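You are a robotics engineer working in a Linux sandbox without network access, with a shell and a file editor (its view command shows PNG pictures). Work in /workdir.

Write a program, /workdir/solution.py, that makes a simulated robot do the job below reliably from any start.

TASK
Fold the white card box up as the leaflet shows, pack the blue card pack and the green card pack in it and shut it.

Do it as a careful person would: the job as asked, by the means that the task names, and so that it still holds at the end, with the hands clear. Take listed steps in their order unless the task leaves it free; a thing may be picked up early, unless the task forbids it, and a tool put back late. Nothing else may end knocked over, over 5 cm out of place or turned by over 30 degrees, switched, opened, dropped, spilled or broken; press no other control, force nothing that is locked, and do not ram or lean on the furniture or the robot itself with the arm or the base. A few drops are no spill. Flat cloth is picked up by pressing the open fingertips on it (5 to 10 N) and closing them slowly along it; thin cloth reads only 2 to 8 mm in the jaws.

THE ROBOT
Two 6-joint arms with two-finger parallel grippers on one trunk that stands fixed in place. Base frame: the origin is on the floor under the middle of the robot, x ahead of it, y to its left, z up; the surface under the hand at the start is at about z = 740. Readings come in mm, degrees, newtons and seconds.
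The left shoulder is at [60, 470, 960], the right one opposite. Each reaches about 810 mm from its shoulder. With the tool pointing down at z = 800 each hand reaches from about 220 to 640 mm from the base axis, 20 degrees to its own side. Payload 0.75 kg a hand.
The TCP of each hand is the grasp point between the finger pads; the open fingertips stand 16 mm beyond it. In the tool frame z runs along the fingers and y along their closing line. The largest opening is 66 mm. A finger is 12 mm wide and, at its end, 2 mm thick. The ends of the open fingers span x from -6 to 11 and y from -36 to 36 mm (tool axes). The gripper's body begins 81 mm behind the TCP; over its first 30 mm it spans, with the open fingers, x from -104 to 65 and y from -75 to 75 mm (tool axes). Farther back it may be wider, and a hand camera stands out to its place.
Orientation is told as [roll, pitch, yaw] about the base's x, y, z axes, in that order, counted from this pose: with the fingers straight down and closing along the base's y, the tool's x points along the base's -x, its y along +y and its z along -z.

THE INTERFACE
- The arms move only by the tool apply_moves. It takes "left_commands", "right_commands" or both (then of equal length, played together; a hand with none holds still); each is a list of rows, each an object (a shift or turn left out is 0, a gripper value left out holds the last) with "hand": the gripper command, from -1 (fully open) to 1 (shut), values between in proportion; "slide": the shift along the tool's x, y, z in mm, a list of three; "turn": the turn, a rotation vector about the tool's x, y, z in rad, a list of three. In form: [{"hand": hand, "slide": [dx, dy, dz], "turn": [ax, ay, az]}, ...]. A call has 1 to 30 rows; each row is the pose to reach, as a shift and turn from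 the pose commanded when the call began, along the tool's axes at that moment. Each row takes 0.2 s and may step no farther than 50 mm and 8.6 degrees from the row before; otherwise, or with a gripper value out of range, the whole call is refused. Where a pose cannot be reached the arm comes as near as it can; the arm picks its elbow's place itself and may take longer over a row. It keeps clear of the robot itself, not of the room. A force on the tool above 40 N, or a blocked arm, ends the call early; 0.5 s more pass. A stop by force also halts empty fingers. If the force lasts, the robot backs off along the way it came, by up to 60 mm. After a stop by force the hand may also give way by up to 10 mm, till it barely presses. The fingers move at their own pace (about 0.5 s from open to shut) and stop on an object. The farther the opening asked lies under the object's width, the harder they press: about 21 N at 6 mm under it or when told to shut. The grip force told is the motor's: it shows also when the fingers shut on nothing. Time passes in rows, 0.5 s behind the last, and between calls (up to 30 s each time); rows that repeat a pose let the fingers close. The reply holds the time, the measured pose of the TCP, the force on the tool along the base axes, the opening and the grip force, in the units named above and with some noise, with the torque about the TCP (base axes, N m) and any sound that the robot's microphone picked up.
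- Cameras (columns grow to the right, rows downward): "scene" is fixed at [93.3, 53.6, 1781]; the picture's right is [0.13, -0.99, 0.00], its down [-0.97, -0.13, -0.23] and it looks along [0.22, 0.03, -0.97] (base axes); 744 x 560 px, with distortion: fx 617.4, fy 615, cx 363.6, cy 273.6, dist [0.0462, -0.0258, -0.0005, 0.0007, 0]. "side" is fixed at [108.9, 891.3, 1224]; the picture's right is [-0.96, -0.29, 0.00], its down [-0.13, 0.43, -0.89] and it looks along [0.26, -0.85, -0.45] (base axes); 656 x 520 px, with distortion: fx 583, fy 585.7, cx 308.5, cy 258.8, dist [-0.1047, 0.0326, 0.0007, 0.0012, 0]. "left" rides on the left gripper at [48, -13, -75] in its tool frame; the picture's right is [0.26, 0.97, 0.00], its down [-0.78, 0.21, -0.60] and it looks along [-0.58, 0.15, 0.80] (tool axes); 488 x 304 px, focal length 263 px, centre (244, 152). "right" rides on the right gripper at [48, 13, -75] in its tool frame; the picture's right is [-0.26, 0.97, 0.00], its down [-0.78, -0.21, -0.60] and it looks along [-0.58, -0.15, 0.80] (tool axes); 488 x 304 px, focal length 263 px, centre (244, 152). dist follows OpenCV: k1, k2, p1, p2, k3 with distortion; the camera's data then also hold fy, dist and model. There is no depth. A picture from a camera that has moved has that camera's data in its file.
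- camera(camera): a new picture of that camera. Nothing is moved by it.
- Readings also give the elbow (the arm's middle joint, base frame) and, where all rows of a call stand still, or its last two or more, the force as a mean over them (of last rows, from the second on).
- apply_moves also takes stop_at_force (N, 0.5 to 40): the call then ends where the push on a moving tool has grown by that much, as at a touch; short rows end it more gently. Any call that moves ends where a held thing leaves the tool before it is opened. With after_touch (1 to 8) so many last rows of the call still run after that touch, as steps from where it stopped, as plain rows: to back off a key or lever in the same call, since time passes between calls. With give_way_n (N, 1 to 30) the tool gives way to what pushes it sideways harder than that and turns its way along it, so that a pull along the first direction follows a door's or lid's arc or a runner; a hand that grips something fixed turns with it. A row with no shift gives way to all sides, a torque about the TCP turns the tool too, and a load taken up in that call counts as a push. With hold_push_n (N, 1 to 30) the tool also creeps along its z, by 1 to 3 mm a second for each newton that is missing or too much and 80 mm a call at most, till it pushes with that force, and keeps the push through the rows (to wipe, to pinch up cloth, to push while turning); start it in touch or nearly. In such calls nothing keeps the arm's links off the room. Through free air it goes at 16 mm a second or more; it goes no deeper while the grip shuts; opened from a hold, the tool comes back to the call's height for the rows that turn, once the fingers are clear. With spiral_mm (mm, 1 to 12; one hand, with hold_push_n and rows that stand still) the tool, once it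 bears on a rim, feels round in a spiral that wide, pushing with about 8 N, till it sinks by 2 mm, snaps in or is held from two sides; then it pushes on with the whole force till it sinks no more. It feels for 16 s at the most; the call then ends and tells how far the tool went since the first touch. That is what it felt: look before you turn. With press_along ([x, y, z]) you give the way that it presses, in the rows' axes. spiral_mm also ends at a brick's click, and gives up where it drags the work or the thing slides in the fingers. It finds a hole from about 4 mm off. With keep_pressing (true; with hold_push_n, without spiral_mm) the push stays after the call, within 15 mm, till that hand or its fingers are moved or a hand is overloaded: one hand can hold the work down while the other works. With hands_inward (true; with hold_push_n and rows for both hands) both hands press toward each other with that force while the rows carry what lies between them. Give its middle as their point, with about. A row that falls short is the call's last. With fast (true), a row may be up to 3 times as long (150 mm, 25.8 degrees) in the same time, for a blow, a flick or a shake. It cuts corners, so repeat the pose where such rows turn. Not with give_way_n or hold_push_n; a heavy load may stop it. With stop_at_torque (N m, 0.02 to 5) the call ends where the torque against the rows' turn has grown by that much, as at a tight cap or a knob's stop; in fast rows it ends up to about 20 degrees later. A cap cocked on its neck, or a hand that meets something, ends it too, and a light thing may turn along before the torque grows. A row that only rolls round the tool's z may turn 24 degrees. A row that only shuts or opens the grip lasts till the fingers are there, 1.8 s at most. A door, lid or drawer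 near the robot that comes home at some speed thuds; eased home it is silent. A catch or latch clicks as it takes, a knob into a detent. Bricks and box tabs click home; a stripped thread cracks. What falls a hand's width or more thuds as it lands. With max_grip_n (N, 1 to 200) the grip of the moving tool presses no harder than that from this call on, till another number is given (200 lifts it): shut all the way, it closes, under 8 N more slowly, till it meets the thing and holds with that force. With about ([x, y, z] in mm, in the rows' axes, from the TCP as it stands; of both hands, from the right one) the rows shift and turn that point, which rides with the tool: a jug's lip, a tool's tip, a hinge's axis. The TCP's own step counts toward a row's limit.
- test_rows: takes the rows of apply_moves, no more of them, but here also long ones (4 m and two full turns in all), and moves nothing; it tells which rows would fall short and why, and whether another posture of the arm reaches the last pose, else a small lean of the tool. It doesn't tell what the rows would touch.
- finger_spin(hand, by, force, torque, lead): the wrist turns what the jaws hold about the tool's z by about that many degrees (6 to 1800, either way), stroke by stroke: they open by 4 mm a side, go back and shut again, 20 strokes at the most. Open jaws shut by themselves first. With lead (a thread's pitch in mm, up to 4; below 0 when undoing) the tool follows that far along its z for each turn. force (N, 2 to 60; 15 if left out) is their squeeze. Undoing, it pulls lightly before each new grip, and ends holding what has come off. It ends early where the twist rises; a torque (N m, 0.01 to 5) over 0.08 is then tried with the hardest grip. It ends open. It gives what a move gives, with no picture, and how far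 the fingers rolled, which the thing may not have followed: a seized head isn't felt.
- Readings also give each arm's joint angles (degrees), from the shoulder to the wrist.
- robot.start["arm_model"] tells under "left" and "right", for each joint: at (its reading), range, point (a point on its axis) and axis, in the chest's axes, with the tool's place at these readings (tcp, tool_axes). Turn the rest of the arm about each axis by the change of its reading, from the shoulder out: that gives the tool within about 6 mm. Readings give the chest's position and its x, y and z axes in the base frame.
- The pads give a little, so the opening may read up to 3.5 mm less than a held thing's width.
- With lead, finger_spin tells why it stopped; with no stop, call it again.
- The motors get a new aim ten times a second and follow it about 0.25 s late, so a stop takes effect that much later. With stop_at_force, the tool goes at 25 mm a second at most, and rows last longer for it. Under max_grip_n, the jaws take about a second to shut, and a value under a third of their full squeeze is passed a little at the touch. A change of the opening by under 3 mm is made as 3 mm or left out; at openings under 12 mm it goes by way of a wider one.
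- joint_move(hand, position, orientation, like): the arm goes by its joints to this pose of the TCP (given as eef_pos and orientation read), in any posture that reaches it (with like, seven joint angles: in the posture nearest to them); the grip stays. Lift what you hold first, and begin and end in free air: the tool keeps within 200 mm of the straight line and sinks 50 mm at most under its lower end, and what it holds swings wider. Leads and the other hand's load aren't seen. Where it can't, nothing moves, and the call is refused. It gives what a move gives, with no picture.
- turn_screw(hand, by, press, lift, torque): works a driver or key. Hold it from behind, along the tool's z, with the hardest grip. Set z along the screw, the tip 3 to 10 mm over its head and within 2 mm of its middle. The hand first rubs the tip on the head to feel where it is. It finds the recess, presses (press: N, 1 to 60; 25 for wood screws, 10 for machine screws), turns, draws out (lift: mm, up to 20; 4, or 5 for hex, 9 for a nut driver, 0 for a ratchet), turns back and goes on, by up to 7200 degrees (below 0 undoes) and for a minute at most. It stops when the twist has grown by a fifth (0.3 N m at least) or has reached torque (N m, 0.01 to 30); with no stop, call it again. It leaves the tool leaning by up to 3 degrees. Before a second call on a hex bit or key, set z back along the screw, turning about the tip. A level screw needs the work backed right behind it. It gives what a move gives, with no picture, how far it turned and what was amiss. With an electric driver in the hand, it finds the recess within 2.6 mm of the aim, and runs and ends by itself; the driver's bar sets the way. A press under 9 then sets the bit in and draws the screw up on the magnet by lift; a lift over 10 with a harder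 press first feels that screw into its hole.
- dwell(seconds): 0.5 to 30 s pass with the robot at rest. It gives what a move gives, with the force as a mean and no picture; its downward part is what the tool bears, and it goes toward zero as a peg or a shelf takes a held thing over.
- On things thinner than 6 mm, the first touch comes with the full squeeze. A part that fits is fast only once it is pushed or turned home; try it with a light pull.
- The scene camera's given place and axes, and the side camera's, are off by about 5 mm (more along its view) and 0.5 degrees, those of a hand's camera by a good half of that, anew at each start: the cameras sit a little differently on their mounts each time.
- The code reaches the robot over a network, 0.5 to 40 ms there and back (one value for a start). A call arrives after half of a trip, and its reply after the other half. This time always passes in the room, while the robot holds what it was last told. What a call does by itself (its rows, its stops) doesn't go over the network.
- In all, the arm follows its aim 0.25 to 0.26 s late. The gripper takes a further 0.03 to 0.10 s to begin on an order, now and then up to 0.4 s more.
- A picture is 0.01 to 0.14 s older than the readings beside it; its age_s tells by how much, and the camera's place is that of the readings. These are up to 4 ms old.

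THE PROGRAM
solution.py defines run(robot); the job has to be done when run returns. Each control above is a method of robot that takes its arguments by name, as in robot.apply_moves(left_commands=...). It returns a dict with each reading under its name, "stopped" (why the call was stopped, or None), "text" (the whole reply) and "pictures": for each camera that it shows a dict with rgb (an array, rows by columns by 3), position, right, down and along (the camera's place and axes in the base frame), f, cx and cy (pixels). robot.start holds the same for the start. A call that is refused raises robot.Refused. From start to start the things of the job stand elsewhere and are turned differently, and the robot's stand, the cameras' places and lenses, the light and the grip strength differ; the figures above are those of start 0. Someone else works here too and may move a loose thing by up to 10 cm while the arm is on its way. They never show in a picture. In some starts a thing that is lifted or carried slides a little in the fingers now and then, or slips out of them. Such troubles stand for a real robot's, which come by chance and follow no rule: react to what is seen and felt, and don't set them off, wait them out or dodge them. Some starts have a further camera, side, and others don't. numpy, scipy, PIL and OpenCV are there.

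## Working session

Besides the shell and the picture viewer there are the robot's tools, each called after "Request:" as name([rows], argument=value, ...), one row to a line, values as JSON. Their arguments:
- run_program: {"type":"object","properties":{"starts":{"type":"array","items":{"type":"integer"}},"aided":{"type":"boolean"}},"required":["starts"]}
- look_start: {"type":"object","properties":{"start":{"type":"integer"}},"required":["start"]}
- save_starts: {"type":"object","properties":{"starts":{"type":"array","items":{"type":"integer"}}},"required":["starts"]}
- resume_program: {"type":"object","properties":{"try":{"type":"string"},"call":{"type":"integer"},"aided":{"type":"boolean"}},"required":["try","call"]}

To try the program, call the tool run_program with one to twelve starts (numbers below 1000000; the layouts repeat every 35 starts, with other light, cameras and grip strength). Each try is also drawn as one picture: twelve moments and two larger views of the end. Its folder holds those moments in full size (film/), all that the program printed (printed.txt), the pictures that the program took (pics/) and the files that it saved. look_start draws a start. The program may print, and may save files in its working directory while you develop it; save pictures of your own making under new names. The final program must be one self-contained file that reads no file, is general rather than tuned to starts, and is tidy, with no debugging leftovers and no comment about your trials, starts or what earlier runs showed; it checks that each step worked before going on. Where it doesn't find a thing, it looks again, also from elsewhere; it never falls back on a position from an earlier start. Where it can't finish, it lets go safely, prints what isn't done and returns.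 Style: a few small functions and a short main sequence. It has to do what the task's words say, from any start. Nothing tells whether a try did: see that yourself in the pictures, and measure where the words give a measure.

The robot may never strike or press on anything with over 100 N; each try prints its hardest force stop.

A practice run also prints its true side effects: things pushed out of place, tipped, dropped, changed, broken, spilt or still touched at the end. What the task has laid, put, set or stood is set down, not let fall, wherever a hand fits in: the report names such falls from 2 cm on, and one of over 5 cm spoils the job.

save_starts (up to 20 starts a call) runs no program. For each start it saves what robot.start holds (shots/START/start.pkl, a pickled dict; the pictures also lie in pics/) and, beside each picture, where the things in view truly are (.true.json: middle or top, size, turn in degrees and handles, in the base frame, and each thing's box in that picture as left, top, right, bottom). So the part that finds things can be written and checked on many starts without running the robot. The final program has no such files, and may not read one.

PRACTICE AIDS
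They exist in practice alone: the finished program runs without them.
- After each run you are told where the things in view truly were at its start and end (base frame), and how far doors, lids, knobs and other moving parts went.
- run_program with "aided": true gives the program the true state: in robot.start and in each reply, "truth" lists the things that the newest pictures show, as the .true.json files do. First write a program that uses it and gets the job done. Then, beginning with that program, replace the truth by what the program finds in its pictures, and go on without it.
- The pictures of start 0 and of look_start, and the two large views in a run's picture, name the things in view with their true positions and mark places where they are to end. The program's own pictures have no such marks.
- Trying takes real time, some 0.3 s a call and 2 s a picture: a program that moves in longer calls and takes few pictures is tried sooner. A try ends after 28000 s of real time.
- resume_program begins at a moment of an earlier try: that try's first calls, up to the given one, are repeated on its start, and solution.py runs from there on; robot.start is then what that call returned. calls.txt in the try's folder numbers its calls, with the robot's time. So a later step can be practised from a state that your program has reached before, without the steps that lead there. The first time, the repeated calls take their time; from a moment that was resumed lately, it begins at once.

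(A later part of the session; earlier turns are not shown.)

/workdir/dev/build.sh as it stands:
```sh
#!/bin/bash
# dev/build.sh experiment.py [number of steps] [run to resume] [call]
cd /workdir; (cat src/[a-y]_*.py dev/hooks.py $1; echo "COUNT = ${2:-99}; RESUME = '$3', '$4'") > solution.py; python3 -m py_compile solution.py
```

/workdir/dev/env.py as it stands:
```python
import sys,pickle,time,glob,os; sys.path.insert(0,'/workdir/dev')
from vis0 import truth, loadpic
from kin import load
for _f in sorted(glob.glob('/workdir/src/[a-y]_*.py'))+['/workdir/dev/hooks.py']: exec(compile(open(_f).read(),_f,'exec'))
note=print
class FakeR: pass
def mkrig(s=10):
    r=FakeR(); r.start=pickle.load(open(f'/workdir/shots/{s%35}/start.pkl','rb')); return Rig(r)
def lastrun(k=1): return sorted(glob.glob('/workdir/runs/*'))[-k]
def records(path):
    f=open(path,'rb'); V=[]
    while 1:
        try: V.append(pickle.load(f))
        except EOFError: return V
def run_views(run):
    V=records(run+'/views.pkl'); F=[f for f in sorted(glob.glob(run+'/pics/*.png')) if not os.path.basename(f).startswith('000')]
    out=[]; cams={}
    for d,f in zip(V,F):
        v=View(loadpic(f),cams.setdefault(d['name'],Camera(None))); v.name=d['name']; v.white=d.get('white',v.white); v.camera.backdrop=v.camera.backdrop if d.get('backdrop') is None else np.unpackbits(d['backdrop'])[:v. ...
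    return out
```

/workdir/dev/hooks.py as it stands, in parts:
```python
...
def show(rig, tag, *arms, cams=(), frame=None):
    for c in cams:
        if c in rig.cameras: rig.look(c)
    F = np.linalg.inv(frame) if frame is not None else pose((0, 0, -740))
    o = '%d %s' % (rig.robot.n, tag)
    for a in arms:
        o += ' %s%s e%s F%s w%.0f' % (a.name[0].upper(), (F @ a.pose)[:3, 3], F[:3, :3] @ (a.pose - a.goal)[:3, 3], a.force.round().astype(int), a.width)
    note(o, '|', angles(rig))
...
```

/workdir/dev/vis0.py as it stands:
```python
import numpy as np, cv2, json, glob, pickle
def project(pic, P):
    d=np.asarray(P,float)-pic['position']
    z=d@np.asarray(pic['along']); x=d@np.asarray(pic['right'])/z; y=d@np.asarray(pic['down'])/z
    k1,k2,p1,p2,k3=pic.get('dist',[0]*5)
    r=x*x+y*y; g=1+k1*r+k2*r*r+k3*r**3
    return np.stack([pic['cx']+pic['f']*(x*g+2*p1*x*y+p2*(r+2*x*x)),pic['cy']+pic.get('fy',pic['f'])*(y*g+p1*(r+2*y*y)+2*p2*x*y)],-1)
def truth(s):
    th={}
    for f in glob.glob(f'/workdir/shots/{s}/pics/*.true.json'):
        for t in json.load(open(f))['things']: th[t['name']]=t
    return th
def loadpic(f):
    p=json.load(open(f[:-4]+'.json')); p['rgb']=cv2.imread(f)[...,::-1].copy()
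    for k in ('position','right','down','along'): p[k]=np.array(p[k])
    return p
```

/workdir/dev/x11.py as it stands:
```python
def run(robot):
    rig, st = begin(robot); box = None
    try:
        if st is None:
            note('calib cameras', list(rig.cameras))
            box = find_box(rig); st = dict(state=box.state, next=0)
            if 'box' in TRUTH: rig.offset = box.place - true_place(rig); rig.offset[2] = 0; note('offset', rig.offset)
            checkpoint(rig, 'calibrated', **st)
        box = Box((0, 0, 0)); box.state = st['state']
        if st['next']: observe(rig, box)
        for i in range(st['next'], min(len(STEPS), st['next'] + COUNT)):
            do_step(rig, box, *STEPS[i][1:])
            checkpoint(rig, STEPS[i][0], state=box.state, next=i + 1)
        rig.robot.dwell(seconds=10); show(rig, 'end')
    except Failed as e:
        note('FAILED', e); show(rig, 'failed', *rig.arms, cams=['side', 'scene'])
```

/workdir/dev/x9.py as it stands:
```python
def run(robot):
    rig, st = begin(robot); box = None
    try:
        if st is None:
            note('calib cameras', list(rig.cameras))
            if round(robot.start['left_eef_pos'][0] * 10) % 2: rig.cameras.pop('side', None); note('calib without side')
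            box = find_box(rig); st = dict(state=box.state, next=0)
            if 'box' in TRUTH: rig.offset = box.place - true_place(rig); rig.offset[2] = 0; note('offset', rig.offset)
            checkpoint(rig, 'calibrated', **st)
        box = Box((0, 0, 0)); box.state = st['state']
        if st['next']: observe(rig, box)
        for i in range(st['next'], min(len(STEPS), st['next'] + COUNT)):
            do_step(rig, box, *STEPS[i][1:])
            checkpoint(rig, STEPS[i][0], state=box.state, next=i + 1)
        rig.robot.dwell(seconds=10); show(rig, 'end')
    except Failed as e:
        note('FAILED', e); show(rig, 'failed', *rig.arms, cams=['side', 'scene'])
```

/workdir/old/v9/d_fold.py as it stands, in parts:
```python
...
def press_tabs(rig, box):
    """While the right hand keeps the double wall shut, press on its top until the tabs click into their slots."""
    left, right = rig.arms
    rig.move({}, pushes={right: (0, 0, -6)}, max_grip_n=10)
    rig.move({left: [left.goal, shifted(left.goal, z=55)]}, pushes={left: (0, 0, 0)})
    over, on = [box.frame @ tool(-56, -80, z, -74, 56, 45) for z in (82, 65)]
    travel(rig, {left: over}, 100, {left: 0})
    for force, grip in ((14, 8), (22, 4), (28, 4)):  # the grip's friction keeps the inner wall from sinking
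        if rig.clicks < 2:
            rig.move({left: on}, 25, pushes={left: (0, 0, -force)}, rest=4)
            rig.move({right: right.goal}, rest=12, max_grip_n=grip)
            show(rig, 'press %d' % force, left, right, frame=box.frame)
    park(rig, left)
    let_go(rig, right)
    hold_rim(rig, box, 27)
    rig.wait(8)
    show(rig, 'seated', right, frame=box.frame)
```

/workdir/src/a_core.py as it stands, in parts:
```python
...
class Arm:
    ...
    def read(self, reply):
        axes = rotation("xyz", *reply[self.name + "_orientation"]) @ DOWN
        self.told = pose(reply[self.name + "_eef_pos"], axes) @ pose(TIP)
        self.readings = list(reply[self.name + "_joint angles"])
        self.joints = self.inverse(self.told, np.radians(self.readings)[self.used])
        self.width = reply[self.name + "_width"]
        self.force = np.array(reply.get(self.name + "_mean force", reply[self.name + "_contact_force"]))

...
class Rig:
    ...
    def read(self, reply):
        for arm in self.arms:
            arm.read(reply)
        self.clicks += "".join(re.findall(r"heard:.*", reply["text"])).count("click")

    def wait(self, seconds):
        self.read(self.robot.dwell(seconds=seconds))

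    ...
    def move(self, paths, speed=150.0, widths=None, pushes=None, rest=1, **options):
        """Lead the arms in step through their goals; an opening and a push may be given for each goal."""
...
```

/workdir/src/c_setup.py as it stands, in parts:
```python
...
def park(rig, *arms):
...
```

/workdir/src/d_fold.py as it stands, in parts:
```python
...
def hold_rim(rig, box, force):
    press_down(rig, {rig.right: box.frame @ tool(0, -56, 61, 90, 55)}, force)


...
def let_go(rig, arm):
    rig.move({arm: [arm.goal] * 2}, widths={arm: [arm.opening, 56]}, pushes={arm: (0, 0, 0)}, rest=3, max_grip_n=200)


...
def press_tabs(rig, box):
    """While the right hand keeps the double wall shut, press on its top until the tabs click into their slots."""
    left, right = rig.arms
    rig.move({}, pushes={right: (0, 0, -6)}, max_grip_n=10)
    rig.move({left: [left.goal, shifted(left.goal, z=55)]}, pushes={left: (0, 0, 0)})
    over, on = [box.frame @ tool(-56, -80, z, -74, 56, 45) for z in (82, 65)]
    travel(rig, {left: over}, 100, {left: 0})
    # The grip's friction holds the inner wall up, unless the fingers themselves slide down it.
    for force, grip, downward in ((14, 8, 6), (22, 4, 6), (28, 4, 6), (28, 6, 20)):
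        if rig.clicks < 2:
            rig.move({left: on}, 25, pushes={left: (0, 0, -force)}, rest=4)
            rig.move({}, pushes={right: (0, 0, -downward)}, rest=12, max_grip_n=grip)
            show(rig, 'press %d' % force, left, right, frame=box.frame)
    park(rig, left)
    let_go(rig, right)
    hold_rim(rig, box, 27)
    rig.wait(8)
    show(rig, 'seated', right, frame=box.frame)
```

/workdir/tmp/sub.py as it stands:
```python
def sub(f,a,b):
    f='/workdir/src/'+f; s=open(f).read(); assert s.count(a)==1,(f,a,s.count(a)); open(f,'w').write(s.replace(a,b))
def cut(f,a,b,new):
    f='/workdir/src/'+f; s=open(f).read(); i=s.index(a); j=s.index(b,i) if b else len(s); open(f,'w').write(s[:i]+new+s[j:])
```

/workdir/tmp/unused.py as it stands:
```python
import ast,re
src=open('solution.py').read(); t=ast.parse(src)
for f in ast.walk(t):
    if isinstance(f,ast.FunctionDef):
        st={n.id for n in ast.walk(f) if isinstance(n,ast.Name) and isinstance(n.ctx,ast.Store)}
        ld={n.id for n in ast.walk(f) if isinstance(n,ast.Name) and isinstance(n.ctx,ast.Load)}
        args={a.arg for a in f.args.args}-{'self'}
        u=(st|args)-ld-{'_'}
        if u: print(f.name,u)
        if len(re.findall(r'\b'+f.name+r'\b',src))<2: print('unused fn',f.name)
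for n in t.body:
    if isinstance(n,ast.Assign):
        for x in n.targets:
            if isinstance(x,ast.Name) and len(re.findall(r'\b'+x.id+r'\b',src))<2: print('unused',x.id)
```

```bash
cd /workdir && python3 - <<'E'
exec(open('/workdir/dev/env.py').read())
for d in records(glob.glob('runs/079_*')[0]+'/trace.pkl'):
    if 259<=d['n']<=274:
        x=d['right']; print(d['n'],round(d['t'],1),d['moved'],x['pose'][:3,3],x['command'][:3,3],x['push'],x['force'],round(x['width'],1),'rim',round(d['truth']['rim']['now'],1))
E
```

```text
259 626.0 ['right'] [417.2 -81.4 750. ] [423.6 -73.9 773.3] [0. 0. 0.] [ 5.   5.6 -3.1] 8.8 rim 66.6
260 627.1 ['right'] [416.8 -82.2 748.3] [420.7 -76.9 765.5] [ 0.  0. -6.] [ 5.3  6.3 -0.9] 8.8 rim 67.0
261 628.8 ['left'] [416.1 -82.8 747.8] [420.7 -76.9 765.5] [ 0.  0. -6.] [3.5 4.1 0.7] 8.8 rim 67.3
262 632.0 ['left'] [416.  -83.  747.7] [420.7 -76.9 765.5] [ 0.  0. -6.] [ 3.   2.8 -0.4] 8.8 rim 67.3
263 634.1 ['left'] [416.3 -86.7 746.4] [420.7 -76.9 765.5] [ 0.  0. -6.] [2.  1.8 0. ] 9.2 rim 68.9
264 637.2 ['right'] [416.4 -86.8 746.4] [420.7 -76.9 765.5] [ 0.  0. -6.] [ 1.9  1.2 -0.1] 9.2 rim 69.0
265 639.0 ['left'] [416.5 -87.1 746.3] [420.7 -76.9 765.5] [ 0.  0. -6.] [2.3 1.6 0.1] 9.2 rim 69.4
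266 642.1 ['right'] [416.6 -87.1 746.3] [420.7 -76.9 765.5] [ 0.  0. -6.] [2.3 1.6 0.1] 9.2 rim 69.5
267 643.8 ['left'] [416.6 -87.2 746.3] [420.7 -76.9 765.5] [ 0.  0. -6.] [2.2 2.2 0.1] 9.2 rim 71.4
268 646.9 ['right'] [416.6 -87.2 746.3] [420.7 -76.9 765.5] [ 0.  0. -6.] [2.5 1.8 0. ] 9.2 rim 73.4
269 648.5 ['left'] [416.6 -87.2 746.3] [420.7 -76.9 765.5] [ 0.  0. -6.] [ 2.7  1.7 -0.1] 9.2 rim 73.8
270 652.0 ['right'] [416.6 -87.2 746. ] [413.6 -84.3 747.6] [  0.   0. -20.] [3.2 3.2 3.6] 9.2 rim 75.2
271 657.7 ['left'] [416.4 -87.2 746.1] [413.6 -84.3 747.6] [  0.   0. -20.] [2.7 1.5 8.5] 9.2 rim 75.7
272 660.3 ['right'] [417.4 -85.5 749.5] [423.6 -73.9 773.3] [0. 0. 0.] [ 1.6  1.7 -1.7] 56.3 rim 73.0
273 665.2 ['right'] [366.3 -69.4 814.7] [377.6 -65.2 824. ] [0. 0. 0.] [-2.  -0.7  1.5] 66.1 rim 73.0
274 667.7 ['right'] [365.8 -68.8 799.4] [364.1 -81.4 774.4] [  0.   0. -27.] [ 1.1  2.2 25.5] 66.1 rim 86.4
```

```bash
cd /workdir && python3 - <<'E'
exec(open('tmp/sub.py').read())
sub('d_fold.py','''    # The grip's friction holds the inner wall up, unless the fingers themselves slide down it.
    for force, grip, downward in ((14, 8, 6), (22, 4, 6), (28, 4, 6), (28, 6, 20)):
        if rig.clicks < 2:
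            rig.move({left: on}, 25, pushes={left: (0, 0, -force)}, rest=4)
            rig.move({}, pushes={right: (0, 0, -downward)}, rest=12, max_grip_n=grip)
''','''    for force, grip in ((14, 8), (22, 4), (28, 4), (29, 4)):  # the grip's friction keeps the inner wall from sinking
        if rig.clicks < 2:
            rig.move({left: on}, 25, pushes={left: (0, 0, -force)}, rest=4)
            rig.move({right: right.goal}, rest=12, max_grip_n=grip)
''')
sub('d_fold.py','''    park(rig, left)
    let_go(rig, right)
    hold_rim(rig, box, 27)
''','''    let_go(rig, right)
    show(rig, 'press open', left, right, frame=box.frame)
    if rig.clicks < 2:
        rig.wait(8)
        show(rig, 'press on', left, right, frame=box.frame)
    park(rig, left)
    hold_rim(rig, box, 27)
''')
E
dev/build.sh dev/x11.py 1 078_start348 232; grep 'CHECKPOINT raise the front' runs/078_start34[45]/log.txt runs/072_start15[46]/log.txt
```

```text
runs/078_start344/log.txt:CHECKPOINT raise the front call 187 t 507.7
runs/078_start345/log.txt:CHECKPOINT raise the front call 177 t 477.2
runs/072_start154/log.txt:CHECKPOINT raise the front call 194 t 490.4
runs/072_start156/log.txt:CHECKPOINT raise the front call 182 t 462.4
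```

Request:
resume_program(try="078_start348", call=232, aided=true)

```text
start 348: the program ran to its end; ended at 696 s after 50 calls; force stops 0; side effects: none; picture: runs/080_start348/film.png
truly, at the start (base frame, mm): white card box middle [396.0, 67.0, 741.0], turned 10.0 degrees; blue card pack middle [338.0, -229.0, 748.0], turned -69.0 degrees; white card box inside top [395.0, 69.0, 743.0], turned 10.0 degrees; green card pack middle [316.0, 559.0, 748.0], turned -130.0 degrees; white card box left front ear middle [300.0, -52.0, 741.0], turned to -0.0 degrees (shut 90.0, open 0.0); white card box front wall middle [414.0, -35.0, 741.0], turned to -0.0 degrees (shut 90.0, open 0.0); white card box wall top middle [420.0, -67.0, 741.0], turned to -0.0 degrees (shut 90.0, open 0.0); white card box lid middle [360.0, 265.0, 741.0], turned to -0.0 degrees (shut 90.0, open 0.0); white card box lid flap middle [344.0, 357.0, 741.0], turned to 0.0 degrees (shut 90.0, open 0.0); white card box inner wall middle [425.0, -98.0, 741.0], turned to -0.0 degrees (shut 90.0, open 0.0); white card box left side middle [282.0, 47.0, 741.0], turned to -0.0 degrees (shut 90.0, open 0.0); white card box right lid wing middle [462.0, 287.0, 741.0], turned to 0.0 degrees (shut 90.0, open 0.0); white card box left lid wing middle [258.0, 250.0, 741.0], turned to 0.0 degrees (shut 90.0, open 0.0); white card box back wall middle [378.0, 169.0, 741.0], turned to -0.0 degrees (shut 90.0, open 0.0); white card box right front ear middle [527.0, -11.0, 741.0], turned to -0.0 degrees (shut 90.0, open 0.0); white card box right back ear middle [492.0, 186.0, 741.0], turned to 0.0 degrees (shut 90.0, open 0.0)
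truly, at the end (base frame, mm): white card box middle [368.0, -8.0, 742.0], turned 1.0 degrees; blue card pack middle [487.0, -334.0, 748.0], turned -69.0 degrees; white card box inside top [368.0, -6.0, 743.0], turned 1.0 degrees; green card pack middle [316.0, 559.0, 748.0], turned -130.0 degrees; white card box lid flap middle [364.0, 287.0, 742.0], turned to -0.0 degrees (shut 90.0, open 0.0); corner carton middle [710.0, -405.0, 762.0], turned -94.0 degrees; white card box lid middle [365.0, 193.0, 742.0], turned to 0.0 degrees (shut 90.0, open 0.0); white card box right lid wing middle [469.0, 198.0, 742.0], turned to 0.1 degrees (shut 90.0, open 0.0); white card box left lid wing middle [261.0, 195.0, 742.0], turned to 0.6 degrees (shut 90.0, open 0.0); wax tin middle [710.0, -300.0, 767.0], turned -79.0 degrees; white card box wall top middle [369.0, -79.0, 800.0], turned to 86.4 degrees (shut 90.0, open 0.0); white card box front wall middle [369.0, -82.0, 771.0], turned to 89.5 degrees (shut 90.0, open 0.0); white card box inner wall middle [368.0, -75.0, 771.0], turned to 92.9 degrees (shut 90.0, open 0.0); white card box left front ear middle [311.0, -80.0, 771.0], turned to 89.6 degrees (shut 90.0, open 0.0); chalk tub middle [790.0, 580.0, 777.0], turned -96.0 degrees
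truly, parts that move: white card box left front ear turns from 90 (shut) to 0 (open) degrees: -0 at the start, -0 to 90.6 on the way, 89.6 at the end; white card box front wall turns from 90 (shut) to 0 (open) degrees: -0 at the start, -0 to 90.5 on the way, 89.5 at the end; white card box wall top turns from 90 (shut) to 0 (open) degrees: -0 at the start, -0 to 86.4 on the way, 86.4 at the end; white card box lid turns from 90 (shut) to 0 (open) degrees: -0 at the start, -0 to -0 on the way, 0 at the end; white card box lid flap turns from 90 (shut) to 0 (open) degrees: 0 at the start, 0 to 0 on the way, -0 at the end; white card box inner wall turns from 90 (shut) to 0 (open) degrees: -0 at the start, -0 to 113.3 on the way, 92.9 at the end; white card box left side turns from 90 (shut) to 0 (open) degrees: -0 at the start, -0 to 89.4 on the way, 89 at the end; white card box right lid wing turns from 90 (shut) to 0 (open) degrees: 0 at the start, 0 to 0.1 on the way, 0.1 at the end
```

```bash
cd /workdir && grep -E 'down|pinch|press |click|RETRY|seated|!!|near ' runs/080_*/log.txt | sed 's/box\[.*\] [-0-9]* t[0-9]*//; s/SF=.* F=/F=/; s/  */ /g' | cut -c1-190; dev/build.sh dev/x11.py 2 078_start345 177
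```

```text
 !! call 257 ['stopped in row 8 (right hand): the held thing left the tool; the commanded pose is now the measured one']
258 down R[ 50.5 -59.9 9.2] e[ 0.5 1.1 -1.8] F[-1 1 -2] w29 | F=89 rim=66 in=95
260 pinch R[ 50.2 -64.6 19.2] e[0.2 6.1 8.2] F[ 4 7 -4] w8 | F=90 rim=67 in=113 B=4
 near 262 {'hands': 5}
265 press 14 L[-58.2 -79.3 64. ] e[-2.2 0.7 -1. ] F[-1 1 12] w0 R[ 51.5 -67.8 18.1] e[1.5 3. 7.1] F[ 3 4 -3] w9 | F=90 rim=67 in=113 B=1
267 press 22 L[-58.1 -79.4 63.8] e[-2.1 0.6 -1.2] F[-2 0 20] w0 R[ 51.3 -68.2 17.8] e[1.3 2.6 6.8] F[ 3 4 -5] w9 | F=90 rim=68 in=112 B=1
269 press 28 L[-58. -79.1 63.6] e[-2. 0.9 -1.4] F[-1 -2 27] w0 R[ 51.1 -68.3 17.6] e[1.1 2.5 6.6] F[ 2 4 -6] w9 | F=90 rim=69 in=111 B=1
271 press 29 L[-58.1 -79.3 63.6] e[-2.1 0.7 -1.4] F[-1 0 25] w0 R[ 51.1 -68.4 17.5] e[1.1 2.4 6.5] F[ 2 3 -6] w9 | F=90 rim=70 in=110 B=1
 !! call 272 ['heard: click, click']
272 press open L[-56.7 -77.6 61. ] e[-0.7 2.4 -4. ] F[ 0 -2 23] w0 R[ 51.6 -69.3 20.1] e[1.6 1.4 9.1] F[ 1 2 -2] w55 | F=90 rim=80 in=99
276 seated R[ 1.2 -54. 62.7] e[1.2 2. 1.7] F[ 1 2 21] w66 | F=90 rim=86 in=93
```

```bash
cd /workdir && python3 - <<'E'
exec(open('tmp/sub.py').read())
sub('d_fold.py','((14, 8), (22, 4), (28, 4), (29, 4)):','((14, 8), (22, 4), (28, 4)):')
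E
cp -r src old/v10; dev/build.sh dev/x11.py 2 078_start345 177
```

```text
(no output)
```

Request:
resume_program(try="078_start345", call=177, aided=true)

```text
start 345: the program ran to its end; ended at 626 s after 48 calls; force stops 0; side effects: none; picture: runs/081_start345/film.png
truly, at the start (base frame, mm): white card box middle [399.0, 61.0, 741.0], turned -9.0 degrees; blue card pack middle [515.0, -297.0, 748.0], turned -113.0 degrees; white card box inside top [399.0, 62.0, 743.0], turned -9.0 degrees; green card pack middle [406.0, 477.0, 748.0], turned 170.0 degrees; white card box left back ear middle [301.0, 178.0, 741.0], turned to 0.0 degrees (shut 90.0, open 0.0); white card box back wall middle [415.0, 163.0, 741.0], turned to -0.0 degrees (shut 90.0, open 0.0); white card box left lid wing middle [329.0, 279.0, 741.0], turned to 0.0 degrees (shut 90.0, open 0.0); white card box lid middle [431.0, 260.0, 741.0], turned to -0.0 degrees (shut 90.0, open 0.0); white card box left side middle [285.0, 79.0, 741.0], turned to -0.0 degrees (shut 90.0, open 0.0); white card box lid flap middle [446.0, 352.0, 741.0], turned to 0.0 degrees (shut 90.0, open 0.0); white card box right back ear middle [529.0, 141.0, 741.0], turned to 0.0 degrees (shut 90.0, open 0.0); white card box right lid wing middle [534.0, 246.0, 741.0], turned to 0.0 degrees (shut 90.0, open 0.0); white card box left front ear middle [269.0, -20.0, 741.0], turned to -0.0 degrees (shut 90.0, open 0.0); white card box wall top middle [378.0, -73.0, 741.0], turned to -0.0 degrees (shut 90.0, open 0.0); white card box inner wall middle [373.0, -105.0, 741.0], turned to -0.0 degrees (shut 90.0, open 0.0); white card box front wall middle [383.0, -41.0, 741.0], turned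 to -0.0 degrees (shut 90.0, open 0.0)
truly, at the end (base frame, mm): white card box middle [358.0, -5.0, 742.0], turned 2.0 degrees; blue card pack middle [516.0, -334.0, 748.0], turned -113.0 degrees; white card box inside top [358.0, -4.0, 743.0], turned 2.0 degrees; green card pack middle [476.0, 478.0, 748.0], turned 170.0 degrees; white card box lid flap middle [349.0, 289.0, 742.0], turned to 0.0 degrees (shut 90.0, open 0.0); corner carton middle [710.0, -455.0, 762.0], turned -94.0 degrees; white card box lid middle [352.0, 196.0, 741.0], turned to 0.0 degrees (shut 90.0, open 0.0); white card box right lid wing middle [456.0, 203.0, 742.0], turned to 0.1 degrees (shut 90.0, open 0.0); wax tin middle [710.0, -350.0, 767.0], turned -79.0 degrees; white card box left lid wing middle [248.0, 196.0, 742.0], turned to 0.3 degrees (shut 90.0, open 0.0); white card box wall top middle [360.0, -76.0, 799.0], turned to 94.1 degrees (shut 90.0, open 0.0); white card box front wall middle [360.0, -80.0, 771.0], turned to 89.5 degrees (shut 90.0, open 0.0); white card box right front ear middle [417.0, -74.0, 771.0], turned to 89.6 degrees (shut 90.0, open 0.0); white card box inner wall middle [360.0, -72.0, 770.0], turned to 85.2 degrees (shut 90.0, open 0.0); white card box left front ear middle [304.0, -78.0, 770.0], turned to 89.6 degrees (shut 90.0, open 0.0); staple carton middle [710.0, -240.0, 762.0], turned -103.0 degrees
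truly, parts that move: white card box left back ear turns from 90 (shut) to 0 (open) degrees: 0 at the start, -9.2 to 172 on the way, 94.2 at the end; white card box back wall turns from 90 (shut) to 0 (open) degrees: -0 at the start, -0.1 to 0.4 on the way, -0 at the end; white card box left lid wing turns from 90 (shut) to 0 (open) degrees: 0 at the start, 0 to 0.3 on the way, 0.3 at the end; white card box lid turns from 90 (shut) to 0 (open) degrees: -0 at the start, -0 to 0.2 on the way, 0 at the end; white card box left side turns from 90 (shut) to 0 (open) degrees: -0 at the start, -0 to 139.2 on the way, 90.5 at the end; white card box lid flap turns from 90 (shut) to 0 (open) degrees: 0 at the start, 0 to 0 on the way, 0 at the end; white card box right back ear turns from 90 (shut) to 0 (open) degrees: 0 at the start, -5.8 to 172 on the way, 92.9 at the end; white card box right lid wing turns from 90 (shut) to 0 (open) degrees: 0 at the start, 0 to 0.1 on the way, 0.1 at the end
```

```bash
cd /workdir && grep -E 'press |click|RETRY|FAILED|seated|!!|observe|CHECK' runs/081_*/log.txt | sed 's/box\[.*\] [-0-9]* t[0-9]*//; s/SF=.* F=/F=/; s/  */ /g' | cut -c1-170; dev/build.sh dev/x9.py
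```

```text
181 observe [361.3 -10.5 2. ] err[ 0.3 0.9 -0. ] SF:84 SN:83 eFF:89/88 eNF:92/90 eFB:91 eNB:90 F:50/51 rim:25/22
 !! call 196 ['heard: click, click']
197 press 14 L[-57.3 -79.1 64.2] e[-1.3 0.9 -0.8] F[-1 2 17] w0 R[ 50.8 -71.8 10. ] e[ 0.8 -1.1 -1. ] F[ 3 2 -3] w9 | F=90 rim=80 in=100
198 press open L[-57.2 -79.2 64.2] e[-1.2 0.8 -0.8] F[ 0 1 16] w0 R[ 50.7 -72.8 10.2] e[ 0.7 -2.1 -0.8] F[ 2 2 -2] w55 | F=90 rim=80 in=99
202 seated R[ -1.2 -54.7 60.6] e[-1.2 1.3 -0.4] F[ 0 1 27] w66 | F=90 rim=94 in=85
204 observe [362.5 -10.5 1.5] err[ 0.5 1. -0.5] SF:92 SN:91 F:88/90 rim:93/94 in:87/85
204 observe [362.1 -11.1 1.4] err[ 0.1 0.4 -0.6] 
CHECKPOINT roll the front in and lock it call 205 t 561.1
223 observe [362.1 -11.1 1.4] err[ 0.1 0.4 -0.6] 
CHECKPOINT square the back ears call 224 t 615.1
```

```bash
cd /workdir && cat dev/final.sh && dev/final.sh && python3 tmp/unused.py; grep -nE 'note\(|show\(|compare|truth' solution.py; wc solution.py; ls runs | tail -5
```

```text
#!/bin/bash
cd /workdir; cat src/[a-y]_*.py | grep -vE '^\s*(show|note|compare|compare_pack)\(' > solution.py; python3 -m py_compile solution.py; wc solution.py; awk 'length>120{print FILENAME":"FNR": "length}' solution.py; python3 -m pyflakes solution.py 2>&1 | head
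 1404  8567 65615 solution.py
python3.13: No module named pyflakes
unused fn run
 1404  8567 65615 solution.py
078_start376
078_start377
079_start348
080_start348
081_start345
```

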